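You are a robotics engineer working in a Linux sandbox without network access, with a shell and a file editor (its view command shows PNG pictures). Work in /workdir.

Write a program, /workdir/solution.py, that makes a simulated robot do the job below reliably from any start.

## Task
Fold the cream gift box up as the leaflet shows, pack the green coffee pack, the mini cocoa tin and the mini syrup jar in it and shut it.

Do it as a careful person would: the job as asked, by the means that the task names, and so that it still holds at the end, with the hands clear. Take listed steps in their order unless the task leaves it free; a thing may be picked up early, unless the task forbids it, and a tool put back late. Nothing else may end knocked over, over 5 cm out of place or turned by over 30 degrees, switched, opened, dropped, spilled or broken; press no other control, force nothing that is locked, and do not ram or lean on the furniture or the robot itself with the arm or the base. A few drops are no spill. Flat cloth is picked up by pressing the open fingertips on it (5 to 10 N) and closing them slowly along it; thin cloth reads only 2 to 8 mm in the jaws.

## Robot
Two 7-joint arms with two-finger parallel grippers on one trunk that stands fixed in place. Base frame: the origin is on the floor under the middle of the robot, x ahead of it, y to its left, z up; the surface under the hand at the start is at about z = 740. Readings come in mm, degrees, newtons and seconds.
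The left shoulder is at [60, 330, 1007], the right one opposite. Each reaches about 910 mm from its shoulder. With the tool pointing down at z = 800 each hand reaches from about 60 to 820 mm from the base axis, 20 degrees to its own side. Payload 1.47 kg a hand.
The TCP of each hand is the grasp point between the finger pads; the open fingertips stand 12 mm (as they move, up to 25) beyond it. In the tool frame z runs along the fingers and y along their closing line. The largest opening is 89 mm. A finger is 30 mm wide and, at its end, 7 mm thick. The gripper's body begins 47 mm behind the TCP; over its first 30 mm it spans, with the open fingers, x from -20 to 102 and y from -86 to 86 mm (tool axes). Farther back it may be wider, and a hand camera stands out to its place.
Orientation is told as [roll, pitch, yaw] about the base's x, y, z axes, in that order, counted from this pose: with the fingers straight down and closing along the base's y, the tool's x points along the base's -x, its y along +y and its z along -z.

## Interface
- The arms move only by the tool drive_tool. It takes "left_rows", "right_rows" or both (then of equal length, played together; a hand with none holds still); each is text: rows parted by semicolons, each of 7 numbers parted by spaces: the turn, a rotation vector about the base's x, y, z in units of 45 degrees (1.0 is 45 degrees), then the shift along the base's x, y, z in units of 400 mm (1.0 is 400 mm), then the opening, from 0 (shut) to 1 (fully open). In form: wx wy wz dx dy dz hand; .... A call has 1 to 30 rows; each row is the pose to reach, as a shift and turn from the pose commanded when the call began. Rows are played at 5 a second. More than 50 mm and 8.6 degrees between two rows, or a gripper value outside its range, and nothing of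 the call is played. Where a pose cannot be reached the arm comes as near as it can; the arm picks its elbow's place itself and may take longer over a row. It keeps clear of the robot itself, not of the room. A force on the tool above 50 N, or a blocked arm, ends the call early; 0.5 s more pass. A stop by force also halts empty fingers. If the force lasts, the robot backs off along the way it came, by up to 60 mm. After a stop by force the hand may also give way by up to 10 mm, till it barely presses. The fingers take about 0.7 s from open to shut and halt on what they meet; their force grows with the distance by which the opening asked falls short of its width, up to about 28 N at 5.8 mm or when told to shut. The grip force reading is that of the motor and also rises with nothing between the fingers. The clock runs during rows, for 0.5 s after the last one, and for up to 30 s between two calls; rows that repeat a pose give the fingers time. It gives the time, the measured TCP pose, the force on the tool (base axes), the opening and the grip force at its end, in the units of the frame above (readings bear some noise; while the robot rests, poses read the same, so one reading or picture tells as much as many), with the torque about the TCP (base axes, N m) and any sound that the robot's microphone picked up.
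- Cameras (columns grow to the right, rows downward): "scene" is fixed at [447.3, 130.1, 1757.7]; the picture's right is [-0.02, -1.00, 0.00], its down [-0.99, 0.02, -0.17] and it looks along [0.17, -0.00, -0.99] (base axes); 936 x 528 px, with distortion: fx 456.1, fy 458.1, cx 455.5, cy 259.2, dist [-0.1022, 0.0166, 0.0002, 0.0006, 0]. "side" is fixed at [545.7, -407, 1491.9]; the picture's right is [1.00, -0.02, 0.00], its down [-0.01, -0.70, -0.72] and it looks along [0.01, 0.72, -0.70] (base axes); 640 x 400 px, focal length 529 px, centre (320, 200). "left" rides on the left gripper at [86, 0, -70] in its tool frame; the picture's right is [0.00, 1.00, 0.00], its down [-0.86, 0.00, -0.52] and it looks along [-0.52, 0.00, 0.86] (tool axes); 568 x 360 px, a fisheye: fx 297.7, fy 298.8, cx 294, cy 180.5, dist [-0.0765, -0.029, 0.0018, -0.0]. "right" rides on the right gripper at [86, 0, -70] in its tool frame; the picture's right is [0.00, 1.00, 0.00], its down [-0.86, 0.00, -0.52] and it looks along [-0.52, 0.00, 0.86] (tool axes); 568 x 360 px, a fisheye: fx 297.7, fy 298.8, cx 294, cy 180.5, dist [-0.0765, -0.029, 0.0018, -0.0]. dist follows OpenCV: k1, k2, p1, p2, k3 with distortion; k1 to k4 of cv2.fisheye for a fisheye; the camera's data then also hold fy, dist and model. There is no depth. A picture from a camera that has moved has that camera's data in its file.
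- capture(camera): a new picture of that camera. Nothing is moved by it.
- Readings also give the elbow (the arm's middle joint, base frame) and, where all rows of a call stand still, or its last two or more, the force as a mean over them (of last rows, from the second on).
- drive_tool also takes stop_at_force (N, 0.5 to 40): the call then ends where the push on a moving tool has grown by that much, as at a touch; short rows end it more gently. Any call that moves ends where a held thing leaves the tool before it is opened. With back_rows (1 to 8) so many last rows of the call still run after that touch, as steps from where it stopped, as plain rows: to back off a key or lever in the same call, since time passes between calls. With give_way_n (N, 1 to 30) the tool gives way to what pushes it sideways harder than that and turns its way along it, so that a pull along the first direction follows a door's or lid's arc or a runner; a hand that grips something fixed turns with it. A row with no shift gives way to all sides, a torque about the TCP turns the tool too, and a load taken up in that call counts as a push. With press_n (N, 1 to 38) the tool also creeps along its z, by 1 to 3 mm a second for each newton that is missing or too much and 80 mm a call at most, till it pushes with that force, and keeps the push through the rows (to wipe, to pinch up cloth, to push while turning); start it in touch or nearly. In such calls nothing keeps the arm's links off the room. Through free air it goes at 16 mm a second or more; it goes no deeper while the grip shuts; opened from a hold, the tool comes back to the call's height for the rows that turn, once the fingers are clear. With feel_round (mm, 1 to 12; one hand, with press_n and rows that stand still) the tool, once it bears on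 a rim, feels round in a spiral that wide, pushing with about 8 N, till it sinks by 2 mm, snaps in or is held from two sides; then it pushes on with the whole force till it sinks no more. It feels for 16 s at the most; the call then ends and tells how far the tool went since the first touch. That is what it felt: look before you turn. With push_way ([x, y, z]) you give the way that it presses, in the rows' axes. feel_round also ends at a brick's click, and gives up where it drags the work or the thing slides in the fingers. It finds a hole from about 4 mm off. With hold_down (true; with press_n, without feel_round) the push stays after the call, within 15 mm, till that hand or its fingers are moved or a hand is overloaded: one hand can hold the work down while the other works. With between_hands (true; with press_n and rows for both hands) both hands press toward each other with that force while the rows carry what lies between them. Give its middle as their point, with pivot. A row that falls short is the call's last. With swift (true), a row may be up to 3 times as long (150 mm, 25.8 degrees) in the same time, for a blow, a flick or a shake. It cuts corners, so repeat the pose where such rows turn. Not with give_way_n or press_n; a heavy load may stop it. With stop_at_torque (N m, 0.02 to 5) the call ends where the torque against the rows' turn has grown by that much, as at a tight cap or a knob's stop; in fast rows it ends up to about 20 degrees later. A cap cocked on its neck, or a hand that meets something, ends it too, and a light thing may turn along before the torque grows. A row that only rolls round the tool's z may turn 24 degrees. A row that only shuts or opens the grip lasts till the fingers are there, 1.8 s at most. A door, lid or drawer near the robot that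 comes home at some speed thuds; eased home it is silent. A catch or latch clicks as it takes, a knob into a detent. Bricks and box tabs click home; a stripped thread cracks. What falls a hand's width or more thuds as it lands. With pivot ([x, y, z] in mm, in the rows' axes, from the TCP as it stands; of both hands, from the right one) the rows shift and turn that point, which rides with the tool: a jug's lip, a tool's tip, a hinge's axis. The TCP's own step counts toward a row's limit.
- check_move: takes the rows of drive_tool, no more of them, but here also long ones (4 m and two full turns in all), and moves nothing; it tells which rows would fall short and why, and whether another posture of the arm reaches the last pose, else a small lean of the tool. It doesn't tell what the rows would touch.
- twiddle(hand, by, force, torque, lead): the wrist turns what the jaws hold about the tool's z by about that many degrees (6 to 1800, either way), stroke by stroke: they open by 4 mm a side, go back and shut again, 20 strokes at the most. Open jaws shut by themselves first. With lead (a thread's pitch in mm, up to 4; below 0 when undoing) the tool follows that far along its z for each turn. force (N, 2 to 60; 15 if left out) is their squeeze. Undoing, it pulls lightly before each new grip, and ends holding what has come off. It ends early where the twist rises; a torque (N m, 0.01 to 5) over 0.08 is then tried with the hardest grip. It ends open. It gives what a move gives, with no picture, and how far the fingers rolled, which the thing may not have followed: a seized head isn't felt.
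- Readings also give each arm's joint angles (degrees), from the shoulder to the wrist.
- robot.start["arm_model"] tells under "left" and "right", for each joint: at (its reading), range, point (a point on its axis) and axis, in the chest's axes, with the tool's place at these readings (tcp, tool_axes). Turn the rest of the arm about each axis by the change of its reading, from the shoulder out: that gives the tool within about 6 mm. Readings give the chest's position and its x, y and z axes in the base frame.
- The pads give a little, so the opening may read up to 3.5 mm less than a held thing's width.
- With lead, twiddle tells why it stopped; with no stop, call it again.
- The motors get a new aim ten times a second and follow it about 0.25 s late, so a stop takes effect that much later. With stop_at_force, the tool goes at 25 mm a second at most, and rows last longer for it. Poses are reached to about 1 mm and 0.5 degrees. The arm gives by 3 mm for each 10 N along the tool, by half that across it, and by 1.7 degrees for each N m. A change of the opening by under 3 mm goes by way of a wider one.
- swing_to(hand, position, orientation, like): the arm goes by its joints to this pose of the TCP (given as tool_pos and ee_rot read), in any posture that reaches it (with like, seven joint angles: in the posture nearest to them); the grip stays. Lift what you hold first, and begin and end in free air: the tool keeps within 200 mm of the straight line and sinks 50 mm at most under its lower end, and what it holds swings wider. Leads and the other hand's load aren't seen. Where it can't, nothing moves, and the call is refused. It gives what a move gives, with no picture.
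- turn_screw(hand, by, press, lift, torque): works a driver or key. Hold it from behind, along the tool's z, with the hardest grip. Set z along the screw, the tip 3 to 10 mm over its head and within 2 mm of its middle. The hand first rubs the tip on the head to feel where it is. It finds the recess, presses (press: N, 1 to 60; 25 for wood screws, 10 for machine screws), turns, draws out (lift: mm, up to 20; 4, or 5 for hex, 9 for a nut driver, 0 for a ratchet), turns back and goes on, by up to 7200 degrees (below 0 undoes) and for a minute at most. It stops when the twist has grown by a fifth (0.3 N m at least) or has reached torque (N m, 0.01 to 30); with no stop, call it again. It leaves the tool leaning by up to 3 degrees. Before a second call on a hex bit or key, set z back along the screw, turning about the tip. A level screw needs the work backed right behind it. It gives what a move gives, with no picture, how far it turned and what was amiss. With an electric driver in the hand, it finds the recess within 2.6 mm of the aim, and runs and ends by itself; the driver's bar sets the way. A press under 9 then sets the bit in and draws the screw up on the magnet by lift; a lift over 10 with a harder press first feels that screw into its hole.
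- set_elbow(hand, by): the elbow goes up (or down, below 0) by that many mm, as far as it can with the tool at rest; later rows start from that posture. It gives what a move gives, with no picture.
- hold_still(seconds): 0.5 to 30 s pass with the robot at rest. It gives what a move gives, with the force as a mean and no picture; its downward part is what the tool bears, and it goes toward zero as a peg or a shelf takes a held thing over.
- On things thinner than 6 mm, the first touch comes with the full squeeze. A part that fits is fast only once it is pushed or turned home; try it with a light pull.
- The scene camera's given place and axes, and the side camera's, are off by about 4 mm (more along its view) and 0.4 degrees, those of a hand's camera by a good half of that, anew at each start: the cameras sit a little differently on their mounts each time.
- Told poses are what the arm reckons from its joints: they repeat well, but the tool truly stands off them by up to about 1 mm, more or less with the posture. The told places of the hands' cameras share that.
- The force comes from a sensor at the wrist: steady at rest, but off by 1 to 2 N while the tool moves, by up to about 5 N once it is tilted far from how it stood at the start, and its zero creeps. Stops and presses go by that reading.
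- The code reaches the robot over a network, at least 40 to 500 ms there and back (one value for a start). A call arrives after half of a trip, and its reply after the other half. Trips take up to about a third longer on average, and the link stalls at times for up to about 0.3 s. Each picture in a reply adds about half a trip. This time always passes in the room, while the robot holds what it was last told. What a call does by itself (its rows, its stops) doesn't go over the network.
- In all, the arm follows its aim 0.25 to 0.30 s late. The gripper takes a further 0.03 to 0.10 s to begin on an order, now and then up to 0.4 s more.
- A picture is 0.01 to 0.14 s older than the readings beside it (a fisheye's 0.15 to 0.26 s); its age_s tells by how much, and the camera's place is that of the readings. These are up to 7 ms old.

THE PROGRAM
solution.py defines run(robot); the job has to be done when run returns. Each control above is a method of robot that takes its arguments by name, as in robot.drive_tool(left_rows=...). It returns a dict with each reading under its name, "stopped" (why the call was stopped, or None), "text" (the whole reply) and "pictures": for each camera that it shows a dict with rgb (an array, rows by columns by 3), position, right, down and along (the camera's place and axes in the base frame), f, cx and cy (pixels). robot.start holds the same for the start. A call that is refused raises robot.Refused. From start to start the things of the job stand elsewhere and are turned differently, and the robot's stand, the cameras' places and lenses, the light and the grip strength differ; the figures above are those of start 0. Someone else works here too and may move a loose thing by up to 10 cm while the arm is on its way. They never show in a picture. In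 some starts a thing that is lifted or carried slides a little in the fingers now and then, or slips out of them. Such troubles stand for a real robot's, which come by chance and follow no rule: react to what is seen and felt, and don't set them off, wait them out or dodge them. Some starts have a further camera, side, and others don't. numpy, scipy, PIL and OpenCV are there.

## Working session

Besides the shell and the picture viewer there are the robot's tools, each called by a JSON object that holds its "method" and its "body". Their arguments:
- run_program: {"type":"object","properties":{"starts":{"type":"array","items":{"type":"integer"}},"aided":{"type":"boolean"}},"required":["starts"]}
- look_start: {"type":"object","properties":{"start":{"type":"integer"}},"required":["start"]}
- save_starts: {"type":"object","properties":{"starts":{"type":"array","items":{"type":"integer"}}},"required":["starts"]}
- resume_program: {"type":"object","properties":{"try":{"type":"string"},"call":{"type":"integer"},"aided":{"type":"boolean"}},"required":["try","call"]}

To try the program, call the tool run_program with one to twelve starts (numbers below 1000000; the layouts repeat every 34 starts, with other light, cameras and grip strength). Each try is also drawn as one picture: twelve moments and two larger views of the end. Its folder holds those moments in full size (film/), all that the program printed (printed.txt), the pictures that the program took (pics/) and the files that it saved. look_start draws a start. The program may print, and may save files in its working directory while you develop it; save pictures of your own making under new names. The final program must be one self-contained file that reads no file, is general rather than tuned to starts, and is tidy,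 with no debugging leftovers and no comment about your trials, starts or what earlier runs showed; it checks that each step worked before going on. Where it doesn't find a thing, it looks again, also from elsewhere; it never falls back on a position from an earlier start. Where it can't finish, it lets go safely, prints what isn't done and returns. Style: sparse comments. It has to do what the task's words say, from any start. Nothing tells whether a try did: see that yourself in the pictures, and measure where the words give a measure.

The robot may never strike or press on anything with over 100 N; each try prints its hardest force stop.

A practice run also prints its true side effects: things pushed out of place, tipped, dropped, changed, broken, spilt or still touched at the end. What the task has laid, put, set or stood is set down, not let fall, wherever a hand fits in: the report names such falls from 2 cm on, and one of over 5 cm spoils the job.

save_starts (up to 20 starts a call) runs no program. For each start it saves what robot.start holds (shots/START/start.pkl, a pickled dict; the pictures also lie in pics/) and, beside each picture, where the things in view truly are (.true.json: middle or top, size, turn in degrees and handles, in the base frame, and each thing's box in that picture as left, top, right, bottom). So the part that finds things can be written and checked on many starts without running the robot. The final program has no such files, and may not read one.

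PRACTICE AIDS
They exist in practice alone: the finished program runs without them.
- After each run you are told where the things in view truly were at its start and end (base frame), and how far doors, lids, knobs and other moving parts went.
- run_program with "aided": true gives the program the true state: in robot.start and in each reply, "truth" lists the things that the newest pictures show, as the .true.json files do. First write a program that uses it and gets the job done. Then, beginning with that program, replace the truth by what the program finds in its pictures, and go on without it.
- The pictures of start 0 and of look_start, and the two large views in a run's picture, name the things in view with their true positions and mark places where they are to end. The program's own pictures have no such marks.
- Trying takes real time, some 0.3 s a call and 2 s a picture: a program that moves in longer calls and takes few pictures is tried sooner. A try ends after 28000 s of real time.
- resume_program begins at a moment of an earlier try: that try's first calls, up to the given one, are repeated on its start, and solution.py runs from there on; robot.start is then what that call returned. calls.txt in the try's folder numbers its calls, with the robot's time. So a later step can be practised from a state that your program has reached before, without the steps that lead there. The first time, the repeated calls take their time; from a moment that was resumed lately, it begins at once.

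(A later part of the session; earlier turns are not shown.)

```bash
cd /workdir; mkdir -p tmp; cat > tmp/summ.py <<'E'
import json,pickle,glob
for i in range(34):
    th={}
    for f in glob.glob(f'shots/{i}/pics/*.true.json'):
        for t in json.load(open(f))['things']: th[t['name']]=t
    s=pickle.load(open(f'shots/{i}/start.pkl','rb'))
    print(i, s['pictures']['scene']['position'], s['pictures'].get('side',{}).get('position'), s['left_tool_pos'], s['right_tool_pos'], s['chest position'])
    for n,t in th.items():
        if 'moves' not in t: print('    ',n,t.get('centre',t.get('top')),t.get('size'),t.get('yaw'),t.get('foot_top_z'))
E
python3 tmp/summ.py
```

```text
0 [ 447.3  130.1 1757.7] [ 545.7 -407.  1491.9] [300.9, 351.0, 1070.3] [461.3, 34.0, 1031.3] [-0.0, 0.1, 1007.0]
     cream gift box [500.0, 100.0, 741.0] [186.0, 103.0, 3.0] -89.0 [740.0, 743.0]
     green coffee pack [675.0, 408.0, 756.0] [42.0, 75.0, 32.0] -120.0 [740.0, 772.0]
     cream gift box inside [504.0, 100.0, 743.0] [142.0, 76.0] -89.0 None
     mini cocoa tin [722.0, 264.0, 758.0] [44.0, 44.0, 37.0] 23.0 [740.0, 777.0]
     mini syrup jar [490.0, 388.0, 760.0] [40.0, 40.0, 40.0] 74.0 [740.0, 780.0]
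1 [ 426.9  298.9 1716.3] [ 889.1 -204.7 1566.9] [452.1, 433.2, 1080.8] [461.1, 42.8, 1024.9] [-0.1, 0.0, 1006.9]
     cream gift box [570.0, 143.0, 741.0] [186.0, 103.0, 3.0] -116.0 [740.0, 743.0]
     green coffee pack [759.0, 431.0, 756.0] [42.0, 75.0, 32.0] 97.0 [740.0, 772.0]
     cream gift box inside [574.0, 141.0, 743.0] [142.0, 76.0] -116.0 None
     mini cocoa tin [601.0, 444.0, 758.0] [44.0, 44.0, 37.0] -62.0 [740.0, 777.0]
     mini syrup jar [676.0, 416.0, 760.0] [40.0, 40.0, 40.0] 114.0 [740.0, 780.0]
2 [ 640.6  219.1 1723.4] [ 282.  -718.6 1592.3] [438.6, 404.4, 1081.8] [509.4, -24.8, 1008.7] [-0.1, 0.1, 1007.1]
     cream gift box [682.0, 93.0, 741.0] [186.0, 103.0, 3.0] 100.0 [740.0, 743.0]
     green coffee pack [768.0, 401.0, 756.0] [42.0, 75.0, 32.0] -52.0 [740.0, 772.0]
     cream gift box inside [678.0, 92.0, 743.0] [142.0, 76.0] 100.0 None
     mini cocoa tin [674.0, 330.0, 758.0] [44.0, 44.0, 37.0] 148.0 [740.0, 777.0]
     mini syrup jar [594.0, 329.0, 760.0] [40.0, 40.0, 40.0] 14.0 [740.0, 780.0]
3 [ 359.    22.1 1805.3] [1213.6  246.1 1597.4] [492.0, 425.0, 995.3] [463.0, 11.0, 995.8] [-0.0, -0.0, 1006.9]
     cream gift box [607.0, 103.0, 741.0] [186.0, 103.0, 3.0] -160.0 [740.0, 743.0]
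     green coffee pack [677.0, 304.0, 756.0] [42.0, 75.0, 32.0] 112.0 [740.0, 772.0]
     cream gift box inside [608.0, 99.0, 743.0] [142.0, 76.0] -160.0 None
     mini cocoa tin [769.0, 353.0, 758.0] [44.0, 44.0, 37.0] 75.0 [740.0, 777.0]
     mini syrup jar [502.0, 467.0, 760.0] [40.0, 40.0, 40.0] -133.0 [740.0, 780.0]
4 [ 317.6  311.3 1730.5] [ 307.9 -406.8 1338.2] [368.9, 491.4, 1028.7] [462.9, 2.4, 1047.5] [-0.1, 0.1, 1006.9]
     cream gift box [466.0, 243.0, 741.0] [186.0, 103.0, 3.0] -81.0 [740.0, 743.0]
     green coffee pack [565.0, 427.0, 756.0] [42.0, 75.0, 32.0] 144.0 [740.0, 772.0]
     cream gift box inside [470.0, 244.0, 743.0] [142.0, 76.0] -81.0 None
     mini cocoa tin [595.0, 542.0, 758.0] [44.0, 44.0, 37.0] 55.0 [740.0, 777.0]
     mini syrup jar [480.0, 497.0, 760.0] [40.0, 40.0, 40.0] -165.0 [740.0, 780.0]
5 [ 562.9  358.2 1804.4] [ -355.1 -1462.4  2231.6] [359.4, 394.5, 1017.8] [462.5, 0.8, 1037.7] [0.1, -0.0, 1007.0]
     cream gift box [494.0, -12.0, 741.0] [186.0, 103.0, 3.0] -148.0 [740.0, 743.0]
     green coffee pack [422.0, 346.0, 756.0] [42.0, 75.0, 32.0] -147.0 [740.0, 772.0]
     cream gift box inside [496.0, -16.0, 743.0] [142.0, 76.0] -148.0 None
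     mini cocoa tin [347.0, 435.0, 758.0] [44.0, 44.0, 37.0] 59.0 [740.0, 777.0]
     mini syrup jar [350.0, 246.0, 760.0] [40.0, 40.0, 40.0] -25.0 [740.0, 780.0]
6 [ 197.8  401.5 1685.8] [ -31.3 -238.9 1435.3] [255.1, 386.2, 974.9] [460.7, 45.6, 974.8] [0.2, 0.1, 1007.0]
     cream gift box [467.0, 122.0, 741.0] [186.0, 103.0, 3.0] 93.0 [740.0, 743.0]
     green coffee pack [413.0, 376.0, 756.0] [42.0, 75.0, 32.0] -87.0 [740.0, 772.0]
     cream gift box inside [463.0, 121.0, 743.0] [142.0, 76.0] 93.0 None
     mini cocoa tin [433.0, 497.0, 758.0] [44.0, 44.0, 37.0] 89.0 [740.0, 777.0]
     mini syrup jar [545.0, 472.0, 760.0] [40.0, 40.0, 40.0] 110.0 [740.0, 780.0]
7 [ 470.6  416.9 1762.6] [ 174.6 -712.4 1595.3] [494.6, 408.5, 996.3] [462.9, -11.1, 1076.7] [0.0, 0.1, 1007.0]
     cream gift box [573.0, 47.0, 741.0] [186.0, 103.0, 3.0] -52.0 [740.0, 743.0]
     green coffee pack [767.0, 472.0, 756.0] [42.0, 75.0, 32.0] 118.0 [740.0, 772.0]
     cream gift box inside [576.0, 49.0, 743.0] [142.0, 76.0] -52.0 None
     mini cocoa tin [585.0, 355.0, 758.0] [44.0, 44.0, 37.0] 16.0 [740.0, 777.0]
     mini syrup jar [544.0, 501.0, 760.0] [40.0, 40.0, 40.0] 52.0 [740.0, 780.0]
8 [ 378.3  272.5 1713.2] [ 336.8 -766.2 1516.3] [403.9, 349.6, 1047.4] [460.9, -45.7, 975.7] [0.1, -0.0, 1007.0]
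     cream gift box [552.0, 104.0, 741.0] [186.0, 103.0, 3.0] -81.0 [740.0, 743.0]
     green coffee pack [606.0, 448.0, 756.0] [42.0, 75.0, 32.0] 88.0 [740.0, 772.0]
     cream gift box inside [556.0, 105.0, 743.0] [142.0, 76.0] -81.0 None
     mini cocoa tin [523.0, 353.0, 758.0] [44.0, 44.0, 37.0] -46.0 [740.0, 777.0]
     mini syrup jar [669.0, 302.0, 760.0] [40.0, 40.0, 40.0] 159.0 [740.0, 780.0]
9 [ 311.   148.4 1660. ] [ 533.1 -394.7 1403. ] [413.9, 423.3, 1032.3] [461.5, 31.9, 1029.4] [0.0, 0.1, 1007.0]
     cream gift box [592.0, 122.0, 741.0] [186.0, 103.0, 3.0] -61.0 [740.0, 743.0]
     green coffee pack [820.0, 325.0, 756.0] [42.0, 75.0, 32.0] -173.0 [740.0, 772.0]
     cream gift box inside [595.0, 124.0, 743.0] [142.0, 76.0] -61.0 None
     mini cocoa tin [670.0, 469.0, 758.0] [44.0, 44.0, 37.0] 106.0 [740.0, 777.0]
     mini syrup jar [556.0, 424.0, 760.0] [40.0, 40.0, 40.0] 48.0 [740.0, 780.0]
10 [ 244.6  154.2 1734.2] [ 405.6 -740.9 1625.6] [364.5, 390.5, 1081.0] [462.7, 6.6, 1039.1] [0.1, 0.1, 1007.0]
     cream gift box [538.0, 111.0, 741.0] [186.0, 103.0, 3.0] -101.0 [740.0, 743.0]
     green coffee pack [530.0, 480.0, 756.0] [42.0, 75.0, 32.0] -97.0 [740.0, 772.0]
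     cream gift box inside [541.0, 110.0, 743.0] [142.0, 76.0] -101.0 None
     mini cocoa tin [765.0, 465.0, 758.0] [44.0, 44.0, 37.0] -54.0 [740.0, 777.0]
     mini syrup jar [472.0, 405.0, 760.0] [40.0, 40.0, 40.0] 14.0 [740.0, 780.0]
11 [ 262.9  323.9 1695.5] [ 188.  -536.4 1388. ] [355.6, 398.2, 1051.5] [463.0, -5.9, 1077.1] [0.1, 0.0, 1007.0]
     cream gift box [490.0, 14.0, 741.0] [186.0, 103.0, 3.0] 142.0 [740.0, 743.0]
     green coffee pack [601.0, 379.0, 756.0] [42.0, 75.0, 32.0] 5.0 [740.0, 772.0]
     cream gift box inside [487.0, 11.0, 743.0] [142.0, 76.0] 142.0 None
     mini cocoa tin [376.0, 337.0, 758.0] [44.0, 44.0, 37.0] -2.0 [740.0, 777.0]
     mini syrup jar [477.0, 388.0, 760.0] [40.0, 40.0, 40.0] 118.0 [740.0, 780.0]
12 [ 399.2  293.4 1767.1] [1146.1  113.6 1502. ] [366.6, 356.8, 1082.4] [462.7, 15.7, 1072.4] [0.1, 0.1, 1007.1]
     cream gift box [653.0, 137.0, 741.0] [186.0, 103.0, 3.0] 75.0 [740.0, 743.0]
     green coffee pack [706.0, 441.0, 756.0] [42.0, 75.0, 32.0] -105.0 [740.0, 772.0]
     cream gift box inside [649.0, 138.0, 743.0] [142.0, 76.0] 75.0 None
     mini cocoa tin [465.0, 423.0, 758.0] [44.0, 44.0, 37.0] -19.0 [740.0, 777.0]
     mini syrup jar [430.0, 334.0, 760.0] [40.0, 40.0, 40.0] -180.0 [740.0, 780.0]
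13 [ 373.1  292.4 1717. ] [ 409.4 -453.8 1447.6] [415.7, 407.1, 1082.3] [462.5, -9.8, 1071.8] [-0.0, 0.1, 1006.8]
     cream gift box [594.0, 99.0, 741.0] [186.0, 103.0, 3.0] 115.0 [740.0, 743.0]
     green coffee pack [654.0, 330.0, 756.0] [42.0, 75.0, 32.0] -50.0 [740.0, 772.0]
     cream gift box inside [590.0, 97.0, 743.0] [142.0, 76.0] 115.0 None
     mini cocoa tin [713.0, 419.0, 758.0] [44.0, 44.0, 37.0] -176.0 [740.0, 777.0]
     mini syrup jar [550.0, 344.0, 760.0] [40.0, 40.0, 40.0] -11.0 [740.0, 780.0]
14 [ 381.9  302.  1751.3] [1152.5   -8.  1439. ] [387.4, 510.7, 1079.1] [461.1, 39.6, 985.4] [0.0, -0.1, 1006.9]
     cream gift box [550.0, 213.0, 741.0] [186.0, 103.0, 3.0] -123.0 [740.0, 743.0]
     green coffee pack [682.0, 420.0, 756.0] [42.0, 75.0, 32.0] -156.0 [740.0, 772.0]
     cream gift box inside [554.0, 211.0, 743.0] [142.0, 76.0] -123.0 None
     mini cocoa tin [493.0, 412.0, 758.0] [44.0, 44.0, 37.0] -156.0 [740.0, 777.0]
     mini syrup jar [499.0, 493.0, 760.0] [40.0, 40.0, 40.0] 125.0 [740.0, 780.0]
15 [ 457.2  -46.2 1702.2] [1172.2  -38.  1474.6] [427.2, 364.5, 1005.8] [390.0, -36.1, 1065.4] [-0.1, 0.1, 1007.0]
     cream gift box [579.0, 92.0, 741.0] [186.0, 103.0, 3.0] -86.0 [740.0, 743.0]
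     green coffee pack [585.0, 417.0, 756.0] [42.0, 75.0, 32.0] 99.0 [740.0, 772.0]
     cream gift box inside [583.0, 92.0, 743.0] [142.0, 76.0] -86.0 None
     mini cocoa tin [487.0, 328.0, 758.0] [44.0, 44.0, 37.0] 180.0 [740.0, 777.0]
     mini syrup jar [650.0, 288.0, 760.0] [40.0, 40.0, 40.0] -99.0 [740.0, 780.0]
16 [ 385.1  369.8 1761.7] [1169.6  318.9 1456.8] [322.7, 451.5, 1066.3] [460.6, 47.0, 1031.0] [-0.0, -0.1, 1007.0]
     cream gift box [517.0, 154.0, 741.0] [186.0, 103.0, 3.0] -72.0 [740.0, 743.0]
     green coffee pack [702.0, 373.0, 756.0] [42.0, 75.0, 32.0] 104.0 [740.0, 772.0]
     cream gift box inside [521.0, 155.0, 743.0] [142.0, 76.0] -72.0 None
     mini cocoa tin [512.0, 516.0, 758.0] [44.0, 44.0, 37.0] -168.0 [740.0, 777.0]
     mini syrup jar [414.0, 390.0, 760.0] [40.0, 40.0, 40.0] 118.0 [740.0, 780.0]
17 [ 502.   346.  1729.1] [ -32.4 -238.  1847.6] [414.4, 387.8, 1079.3] [460.4, -48.6, 986.6] [-0.1, -0.1, 1007.0]
     cream gift box [502.0, 100.0, 741.0] [186.0, 103.0, 3.0] -84.0 [740.0, 743.0]
     green coffee pack [743.0, 273.0, 756.0] [42.0, 75.0, 32.0] -160.0 [740.0, 772.0]
     cream gift box inside [506.0, 100.0, 743.0] [142.0, 76.0] -84.0 None
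     mini cocoa tin [524.0, 349.0, 758.0] [44.0, 44.0, 37.0] -66.0 [740.0, 777.0]
     mini syrup jar [644.0, 319.0, 760.0] [40.0, 40.0, 40.0] -5.0 [740.0, 780.0]
18 [ 320.6  255.6 1775.9] [ 881.7 -204.3 1524.8] [250.4, 389.4, 1015.9] [462.8, 13.1, 1036.2] [-0.0, -0.2, 1007.0]
     cream gift box [376.0, 193.0, 741.0] [186.0, 103.0, 3.0] -69.0 [740.0, 743.0]
     green coffee pack [614.0, 387.0, 756.0] [42.0, 75.0, 32.0] 28.0 [740.0, 772.0]
     cream gift box inside [380.0, 194.0, 743.0] [142.0, 76.0] -69.0 None
     mini cocoa tin [432.0, 447.0, 758.0] [44.0, 44.0, 37.0] 6.0 [740.0, 777.0]
     mini syrup jar [657.0, 233.0, 760.0] [40.0, 40.0, 40.0] -80.0 [740.0, 780.0]
19 [ 413.8  365.2 1730.4] [ 991.7 -275.5 1847.6] [315.8, 443.8, 1041.0] [459.4, 59.7, 1041.9] [0.2, -0.2, 1006.9]
     cream gift box [580.0, 211.0, 741.0] [186.0, 103.0, 3.0] -98.0 [740.0, 743.0]
     green coffee pack [652.0, 534.0, 756.0] [42.0, 75.0, 32.0] -42.0 [740.0, 772.0]
     cream gift box inside [584.0, 210.0, 743.0] [142.0, 76.0] -98.0 None
     mini cocoa tin [545.0, 525.0, 758.0] [44.0, 44.0, 37.0] -31.0 [740.0, 777.0]
     mini syrup jar [538.0, 446.0, 760.0] [40.0, 40.0, 40.0] 15.0 [740.0, 780.0]
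20 [ 416.3  306.6 1740. ] [  25.9 -194.4 1861.8] [370.9, 522.6, 1081.2] [462.6, 11.5, 1046.3] [0.1, 0.1, 1007.2]
     cream gift box [489.0, 233.0, 741.0] [186.0, 103.0, 3.0] -70.0 [740.0, 743.0]
     green coffee pack [724.0, 505.0, 756.0] [42.0, 75.0, 32.0] -91.0 [740.0, 772.0]
     cream gift box inside [493.0, 234.0, 743.0] [142.0, 76.0] -70.0 None
     mini cocoa tin [449.0, 559.0, 758.0] [44.0, 44.0, 37.0] -128.0 [740.0, 777.0]
     mini syrup jar [541.0, 556.0, 760.0] [40.0, 40.0, 40.0] -9.0 [740.0, 780.0]
21 [ 496.5  378.1 1686.2] [ 564.  -322.2 1488.3] [494.7, 429.3, 1082.0] [462.7, -4.8, 1065.7] [0.0, -0.1, 1007.1]
     cream gift box [601.0, 145.0, 741.0] [186.0, 103.0, 3.0] 28.0 [740.0, 743.0]
     green coffee pack [780.0, 438.0, 756.0] [42.0, 75.0, 32.0] -94.0 [740.0, 772.0]
     cream gift box inside [599.0, 149.0, 743.0] [142.0, 76.0] 28.0 None
     mini cocoa tin [660.0, 414.0, 758.0] [44.0, 44.0, 37.0] 177.0 [740.0, 777.0]
     mini syrup jar [725.0, 319.0, 760.0] [40.0, 40.0, 40.0] 59.0 [740.0, 780.0]
22 [ 258.1  140.5 1709.8] [ 966.5 -667.  1540.2] [371.1, 384.0, 1082.5] [462.0, 26.0, 1044.6] [-0.1, -0.0, 1007.1]
     cream gift box [419.0, 63.0, 741.0] [186.0, 103.0, 3.0] -89.0 [740.0, 743.0]
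     green coffee pack [573.0, 323.0, 756.0] [42.0, 75.0, 32.0] 172.0 [740.0, 772.0]
     cream gift box inside [423.0, 63.0, 743.0] [142.0, 76.0] -89.0 None
     mini cocoa tin [405.0, 369.0, 758.0] [44.0, 44.0, 37.0] 152.0 [740.0, 777.0]
     mini syrup jar [489.0, 377.0, 760.0] [40.0, 40.0, 40.0] -24.0 [740.0, 780.0]
23 [ 397.6  173.7 1728. ] [1113.2 -188.5 1391. ] [472.4, 361.5, 1018.8] [516.4, -11.4, 975.7] [0.0, 0.0, 1007.0]
     cream gift box [515.0, 46.0, 741.0] [186.0, 103.0, 3.0] -99.0 [740.0, 743.0]
     green coffee pack [745.0, 361.0, 756.0] [42.0, 75.0, 32.0] -112.0 [740.0, 772.0]
     cream gift box inside [519.0, 45.0, 743.0] [142.0, 76.0] -99.0 None
     mini cocoa tin [596.0, 288.0, 758.0] [44.0, 44.0, 37.0] 69.0 [740.0, 777.0]
     mini syrup jar [566.0, 378.0, 760.0] [40.0, 40.0, 40.0] 48.0 [740.0, 780.0]
24 [ 209.6  184.  2091.2] [ 969.2 -163.7 1487.6] [383.3, 371.6, 1081.6] [462.5, 17.7, 973.5] [-0.2, -0.1, 1007.0]
     cream gift box [402.0, 100.0, 741.0] [186.0, 103.0, 3.0] -94.0 [740.0, 743.0]
     green coffee pack [612.0, 364.0, 756.0] [42.0, 75.0, 32.0] 35.0 [740.0, 772.0]
     cream gift box inside [406.0, 100.0, 743.0] [142.0, 76.0] -94.0 None
     mini cocoa tin [494.0, 324.0, 758.0] [44.0, 44.0, 37.0] -133.0 [740.0, 777.0]
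     mini syrup jar [493.0, 399.0, 760.0] [40.0, 40.0, 40.0] 158.0 [740.0, 780.0]
25 [ 291.    41.5 1721.2] [ 940.4 -170.1 1551.8] [408.7, 343.4, 1077.9] [505.6, 13.5, 1052.8] [-0.0, 0.1, 1006.9]
     cream gift box [472.0, 62.0, 741.0] [186.0, 103.0, 3.0] -86.0 [740.0, 743.0]
     green coffee pack [530.0, 395.0, 756.0] [42.0, 75.0, 32.0] 152.0 [740.0, 772.0]
     cream gift box inside [476.0, 62.0, 743.0] [142.0, 76.0] -86.0 None
     mini cocoa tin [626.0, 255.0, 758.0] [44.0, 44.0, 37.0] -124.0 [740.0, 777.0]
     mini syrup jar [419.0, 287.0, 760.0] [40.0, 40.0, 40.0] -25.0 [740.0, 780.0]
26 [ 484.7  354.2 1716.3] [  10.8 -172.9 1410. ] [354.7, 401.7, 1065.6] [462.7, 6.8, 984.4] [-0.1, 0.0, 1006.9]
     cream gift box [480.0, 58.0, 741.0] [186.0, 103.0, 3.0] -67.0 [740.0, 743.0]
     green coffee pack [677.0, 351.0, 756.0] [42.0, 75.0, 32.0] 99.0 [740.0, 772.0]
     cream gift box inside [484.0, 60.0, 743.0] [142.0, 76.0] -67.0 None
     mini cocoa tin [626.0, 425.0, 758.0] [44.0, 44.0, 37.0] 114.0 [740.0, 777.0]
     mini syrup jar [541.0, 392.0, 760.0] [40.0, 40.0, 40.0] 39.0 [740.0, 780.0]
27 [ 340.8  233.7 1742.1] [1005.3 -266.7 1405.5] [345.6, 446.2, 1015.4] [462.7, 6.1, 1051.2] [-0.0, -0.1, 1007.0]
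     cream gift box [516.0, 137.0, 741.0] [186.0, 103.0, 3.0] -85.0 [740.0, 743.0]
     green coffee pack [639.0, 342.0, 756.0] [42.0, 75.0, 32.0] 77.0 [740.0, 772.0]
     cream gift box inside [520.0, 137.0, 743.0] [142.0, 76.0] -85.0 None
     mini cocoa tin [556.0, 439.0, 758.0] [44.0, 44.0, 37.0] -43.0 [740.0, 777.0]
     mini syrup jar [475.0, 391.0, 760.0] [40.0, 40.0, 40.0] 164.0 [740.0, 780.0]
28 [ 520.5  324.2 1725.2] [ 430.4 -439.1 1429.6] [405.4, 303.2, 1066.2] [462.7, 5.8, 1082.3] [-0.0, -0.1, 1006.9]
     cream gift box [604.0, 92.0, 741.0] [186.0, 103.0, 3.0] -122.0 [740.0, 743.0]
     green coffee pack [812.0, 324.0, 756.0] [42.0, 75.0, 32.0] -80.0 [740.0, 772.0]
     cream gift box inside [608.0, 90.0, 743.0] [142.0, 76.0] -122.0 None
     mini cocoa tin [580.0, 429.0, 758.0] [44.0, 44.0, 37.0] -119.0 [740.0, 777.0]
     mini syrup jar [726.0, 373.0, 760.0] [40.0, 40.0, 40.0] 131.0 [740.0, 780.0]
29 [ 316.5  192.9 1739.1] [ 258.9 -412.5 1359. ] [317.0, 451.5, 1029.7] [389.4, 41.0, 1081.1] [0.0, -0.2, 1007.1]
     cream gift box [615.0, 163.0, 741.0] [186.0, 103.0, 3.0] -125.0 [740.0, 743.0]
     green coffee pack [698.0, 511.0, 756.0] [42.0, 75.0, 32.0] -179.0 [740.0, 772.0]
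     cream gift box inside [619.0, 160.0, 743.0] [142.0, 76.0] -125.0 None
     mini cocoa tin [535.0, 524.0, 758.0] [44.0, 44.0, 37.0] -42.0 [740.0, 777.0]
     mini syrup jar [640.0, 394.0, 760.0] [40.0, 40.0, 40.0] 110.0 [740.0, 780.0]
30 [ 369.6   93.5 1751.8] [ 926.3 -218.1 1450.8] [306.5, 398.2, 1036.6] [458.6, 63.4, 982.0] [-0.1, -0.2, 1006.9]
     cream gift box [513.0, 142.0, 741.0] [186.0, 103.0, 3.0] -94.0 [740.0, 743.0]
     green coffee pack [565.0, 435.0, 756.0] [42.0, 75.0, 32.0] 156.0 [740.0, 772.0]
     cream gift box inside [517.0, 142.0, 743.0] [142.0, 76.0] -94.0 None
     mini cocoa tin [701.0, 529.0, 758.0] [44.0, 44.0, 37.0] -76.0 [740.0, 777.0]
     mini syrup jar [433.0, 445.0, 760.0] [40.0, 40.0, 40.0] 11.0 [740.0, 780.0]
31 [ 286.1  273.9 1720.1] [-113.8 -210.3 1307.4] [371.4, 439.2, 1037.8] [462.2, 18.3, 1008.1] [-0.1, 0.1, 1007.0]
     cream gift box [402.0, 175.0, 741.0] [186.0, 103.0, 3.0] -91.0 [740.0, 743.0]
     green coffee pack [547.0, 383.0, 756.0] [42.0, 75.0, 32.0] -176.0 [740.0, 772.0]
     cream gift box inside [406.0, 175.0, 743.0] [142.0, 76.0] -91.0 None
     mini cocoa tin [481.0, 501.0, 758.0] [44.0, 44.0, 37.0] 40.0 [740.0, 777.0]
     mini syrup jar [470.0, 404.0, 760.0] [40.0, 40.0, 40.0] 119.0 [740.0, 780.0]
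32 [ 207.6  172.9 1734.9] [ 517.2 -477.3 1443.6] [492.8, 425.4, 1012.9] [463.0, -8.3, 1061.3] [-0.0, 0.0, 1007.0]
     cream gift box [581.0, 76.0, 741.0] [186.0, 103.0, 3.0] -67.0 [740.0, 743.0]
     green coffee pack [465.0, 355.0, 756.0] [42.0, 75.0, 32.0] 172.0 [740.0, 772.0]
     cream gift box inside [584.0, 78.0, 743.0] [142.0, 76.0] -67.0 None
     mini cocoa tin [740.0, 475.0, 758.0] [44.0, 44.0, 37.0] 20.0 [740.0, 777.0]
     mini syrup jar [667.0, 381.0, 760.0] [40.0, 40.0, 40.0] -17.0 [740.0, 780.0]
33 [ 520.2  173.5 1777.1] [ 433.9 -513.7 1326.6] [404.4, 457.2, 1081.2] [462.3, 1.0, 1007.7] [0.1, 0.0, 1007.1]
     cream gift box [498.0, 186.0, 741.0] [186.0, 103.0, 3.0] -111.0 [740.0, 743.0]
     green coffee pack [671.0, 327.0, 756.0] [42.0, 75.0, 32.0] 98.0 [740.0, 772.0]
     cream gift box inside [502.0, 185.0, 743.0] [142.0, 76.0] -111.0 None
     mini cocoa tin [624.0, 494.0, 758.0] [44.0, 44.0, 37.0] 156.0 [740.0, 777.0]
     mini syrup jar [764.0, 429.0, 760.0] [40.0, 40.0, 40.0] -93.0 [740.0, 780.0]
```

```bash
cd /workdir; python3 -c "
import cv2,numpy as np
for k in range(3):
    ims=[cv2.imread(f'shots/{i}/pics/000_scene.png') for i in range(k*12,min(34,k*12+12))]
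    ims=[cv2.resize(i,(624,352),interpolation=cv2.INTER_AREA) for i in ims]
    while len(ims)<12: ims.append(ims[0]*0)
    cv2.imwrite(f'tmp/m{k}.png',np.vstack([np.hstack(ims[r*3:r*3+3]) for r in range(4)]))
"
```

```text
(no output)
```

View /workdir/tmp/m0.png

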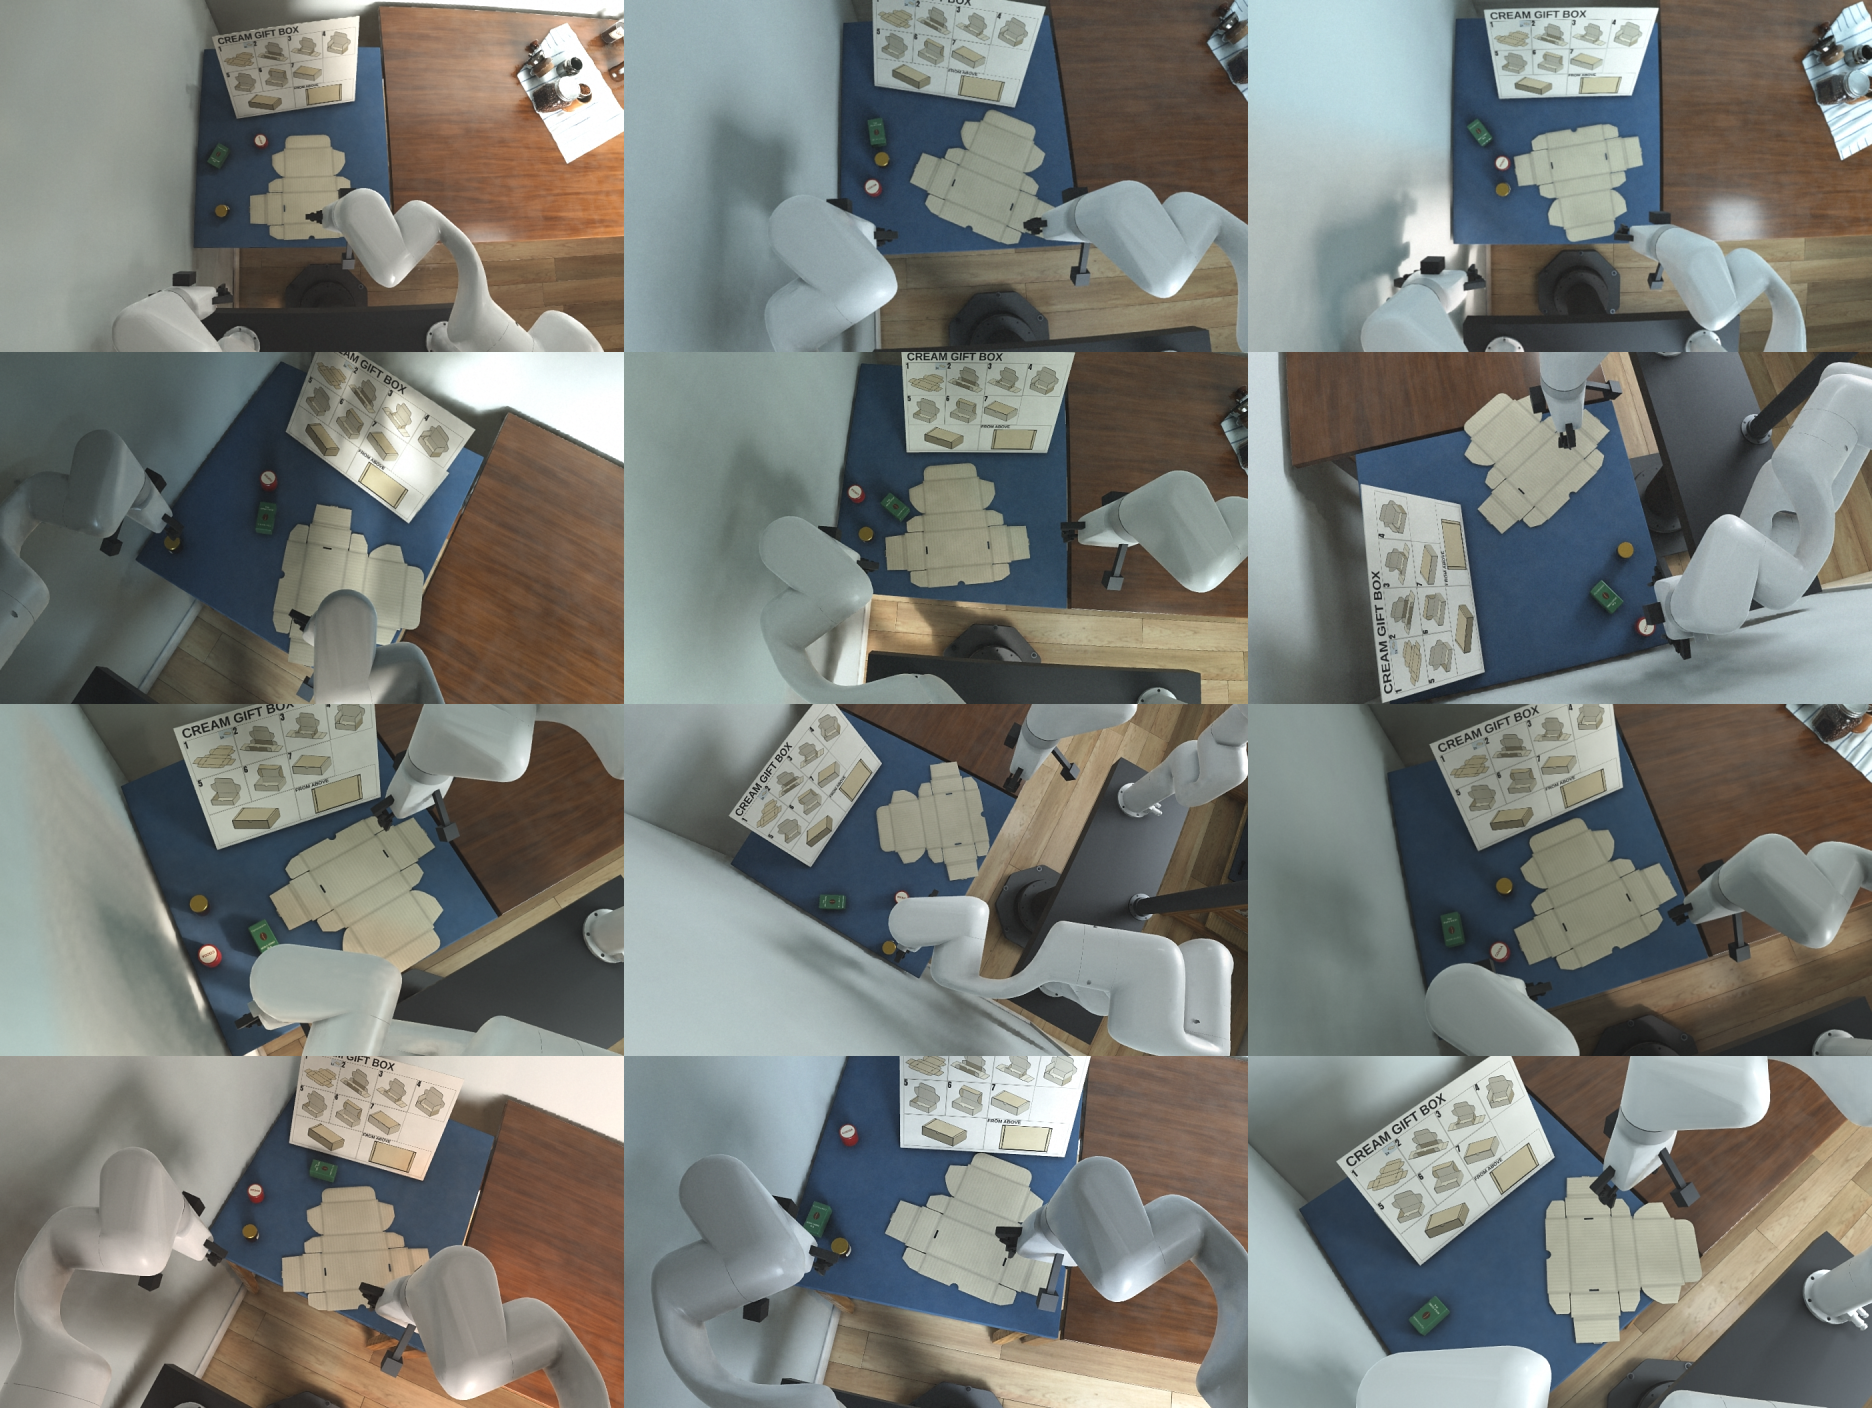

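```bash
cd /workdir; cat > tmp/cam.py <<'E'
import numpy as np, cv2, json, pickle
def project(p, P):
    P=np.asarray(P,float); d=P-np.asarray(p['position'],float)
    x=d@np.asarray(p['right']); y=d@np.asarray(p['down']); z=d@np.asarray(p['along'])
    fx=p['f']; fy=p.get('fy',fx); k=p.get('dist'); m=p.get('model')
    if m=='fisheye':
        r=np.hypot(x,y)+1e-9; th=np.arctan2(r,z); t2=th*th
        td=th*(1+t2*(k[0]+t2*(k[1]+t2*(k[2]+t2*k[3]))))
        a,b=x/r*td,y/r*td
    else:
        a,b=x/z,y/z
        if k is not None:
            r2=a*a+b*b; g=1+r2*(k[0]+r2*(k[1]+r2*k[4]))
            a,b=a*g+2*k[2]*a*b+k[3]*(r2+2*a*a), b*g+k[2]*(r2+2*b*b)+2*k[3]*a*b
    return np.stack([fx*a+p['cx'],fy*b+p['cy']],-1)
def ortho(p,x0,x1,y0,y1,z,res=1.0):
    X,Y=np.meshgrid(np.arange(x1,x0,-res),np.arange(y1,y0,-res),indexing='ij')
    uv=project(p,np.stack([X,Y,np.full_like(X,z)],-1)).astype(np.float32)
    return cv2.remap(p['rgb'],uv[...,0],uv[...,1],cv2.INTER_CUBIC)
def load(i): return pickle.load(open(f'/workdir/shots/{i}/start.pkl','rb'))
def truth(i):
    import glob
    th={}
    for f in glob.glob(f'/workdir/shots/{i}/pics/*.true.json'):
        for t in json.load(open(f))['things']: th[t['name']]=t
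    return th
E
cd tmp; python3 -c "
from cam import *
ims=[]
for i in range(34):
    s=load(i); o=ortho(s['pictures']['scene'],100,1200,-350,750,741,3.0)[...,::-1].copy()
    cv2.putText(o,str(i),(5,20),0,0.7,(0,255,255),2)
    for x in range(200,1200,200): cv2.line(o,(0,(1200-x)//3),(8,(1200-x)//3),(0,255,0))
    cv2.line(o,(250,0),(250,366),(0,255,0))
    ims.append(o)
ims+= [ims[0]*0]*2
cv2.imwrite('o0.png',np.vstack([np.hstack(ims[r*5:r*5+5]) for r in range(4)]))
cv2.imwrite('o1.png',np.vstack([np.hstack(ims[20+r*4:20+r*4+4]) for r in range(4)]))
"
```

```text
(no output)
```

View /workdir/tmp/o0.png

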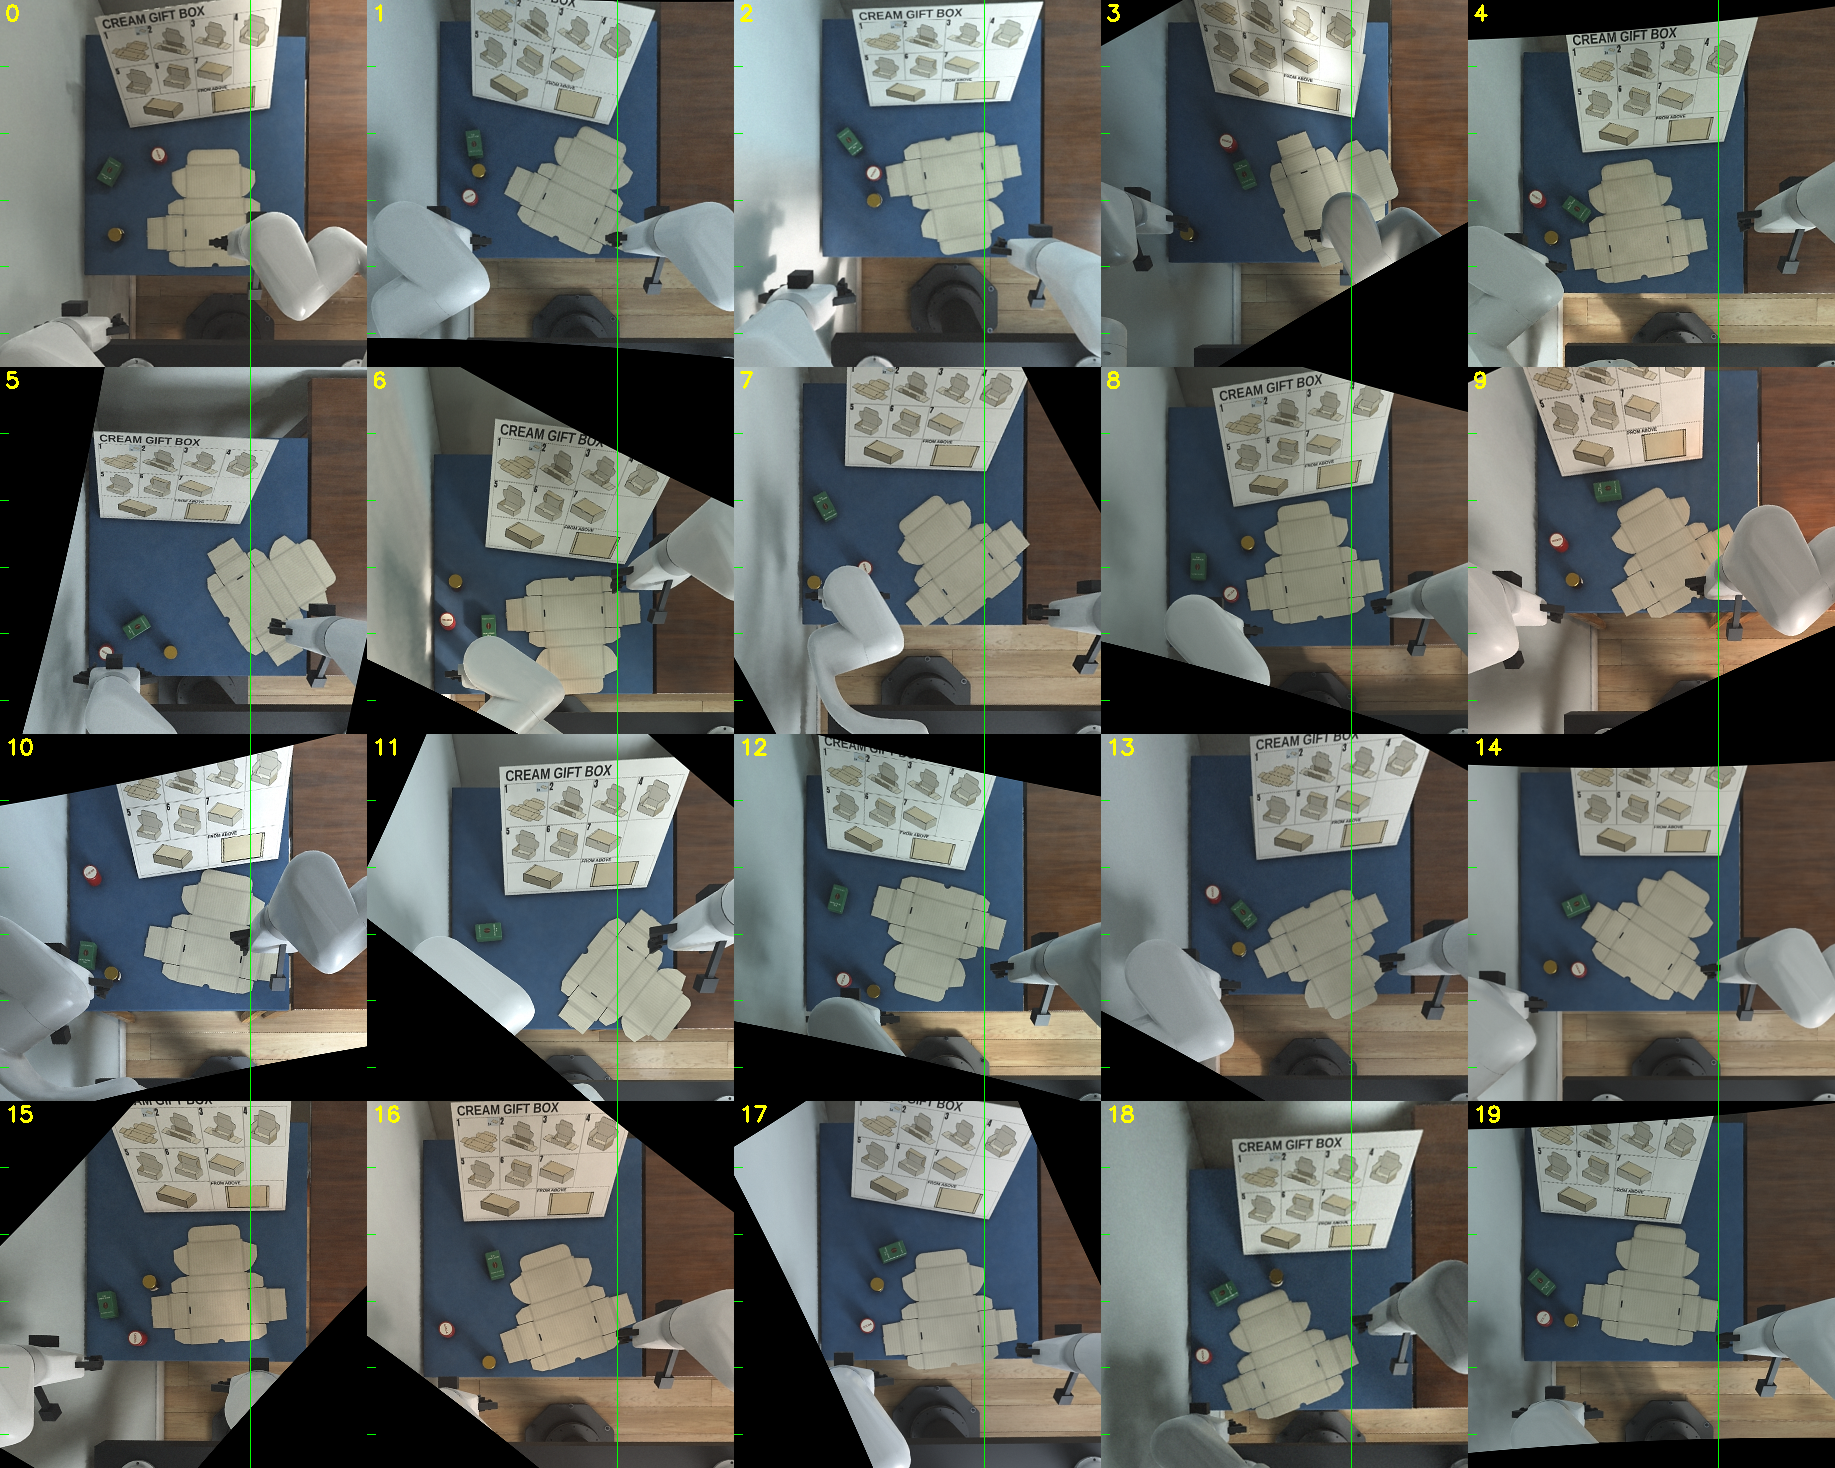

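View /workdir/tmp/o1.png

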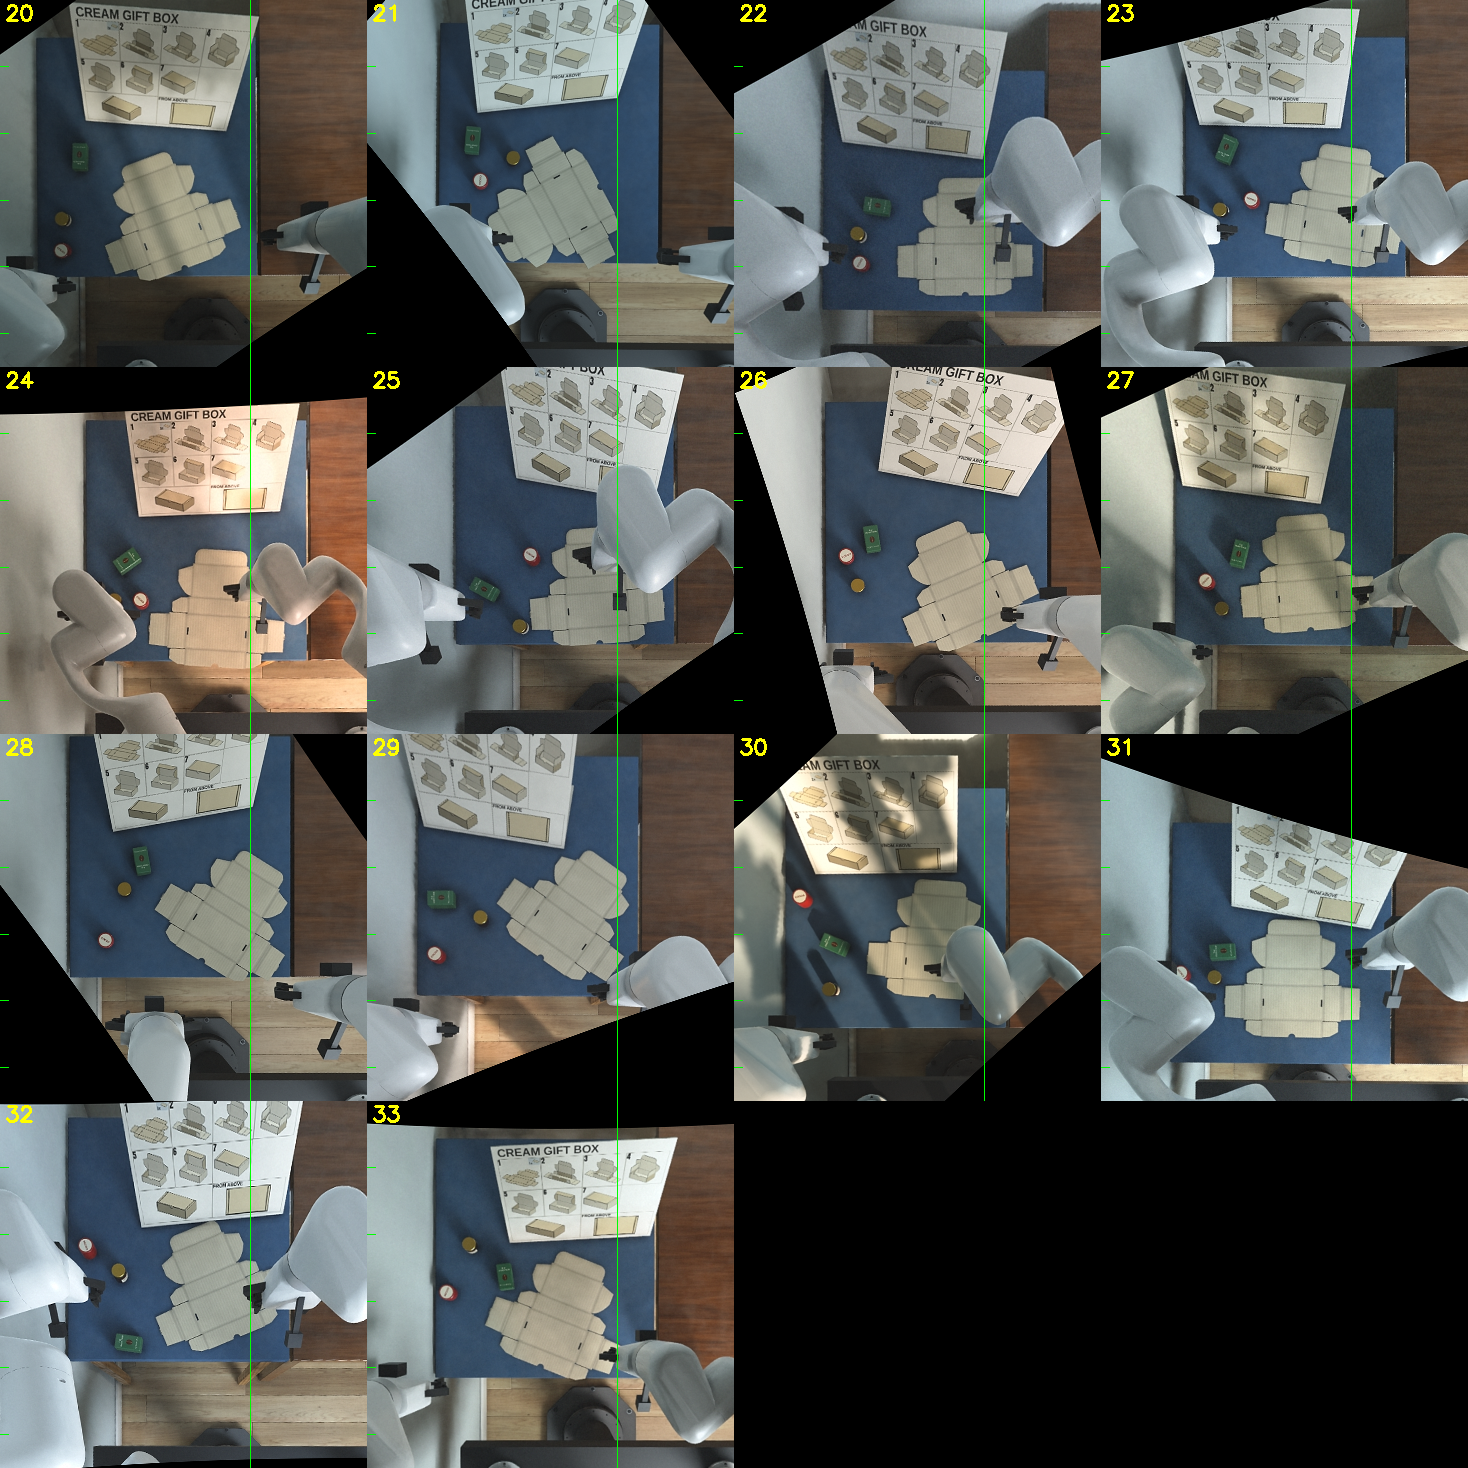

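```bash
cd /workdir; cat > solution.py <<'E'
import numpy as np, time, json, cv2
from scipy.spatial.transform import Rotation as Ro
R0=np.diag([-1.,1.,-1.])
def pose(r,h): return np.array(r[h+'_tool_pos'],float), Ro.from_euler('xyz',r[h+'_ee_rot'],degrees=True).as_matrix()@R0
def run(robot):
    r=robot.start
    print([a for a in dir(robot) if not a.startswith('_')])
    def go(h,p,R,g=1):
        nonlocal r
        p0,Ra=pose(r,h); rv=Ro.from_matrix(R@Ra.T).as_rotvec(degrees=True); d=np.array(p)-p0
        n=int(max(np.linalg.norm(d)/40,np.linalg.norm(rv)/8))+1
        rows=';'.join(' '.join('%.5f'%v for v in [*(rv*k/n/45),*(d*k/n/400),g]) for k in range(1,n+1))
        t=time.time()
        r=robot.drive_tool(**{h+'_rows':rows})
        print(time.time()-t,r['text'],list(r.keys()),list(r.get('pictures',{}).keys()))
    def cap(c,n):
        t=time.time()
        q=robot.capture(camera=c); print(time.time()-t,q['text'][:200],list(q.keys()))
        cv2.imwrite(n+'.png',q['pictures'][c]['rgb'][...,::-1])
    E=lambda *a: Ro.from_euler('xyz',a,degrees=True).as_matrix()@R0
    go('right',[650,130,1000],E(0,-20,0)); cap('right','leaf0')
    go('right',[760,250,1000],E(0,-25,0)); cap('right','leaf1')
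    go('right',[760,100,1000],E(0,-25,0)); cap('right','leaf2')
    go('right',[450,100,900],E(0,0,0),0); cap('right','b0'); cap('side','s0'); cap('left','l0')
    print(json.dumps(r.get('truth')))
E
```

```text
(no output)
```

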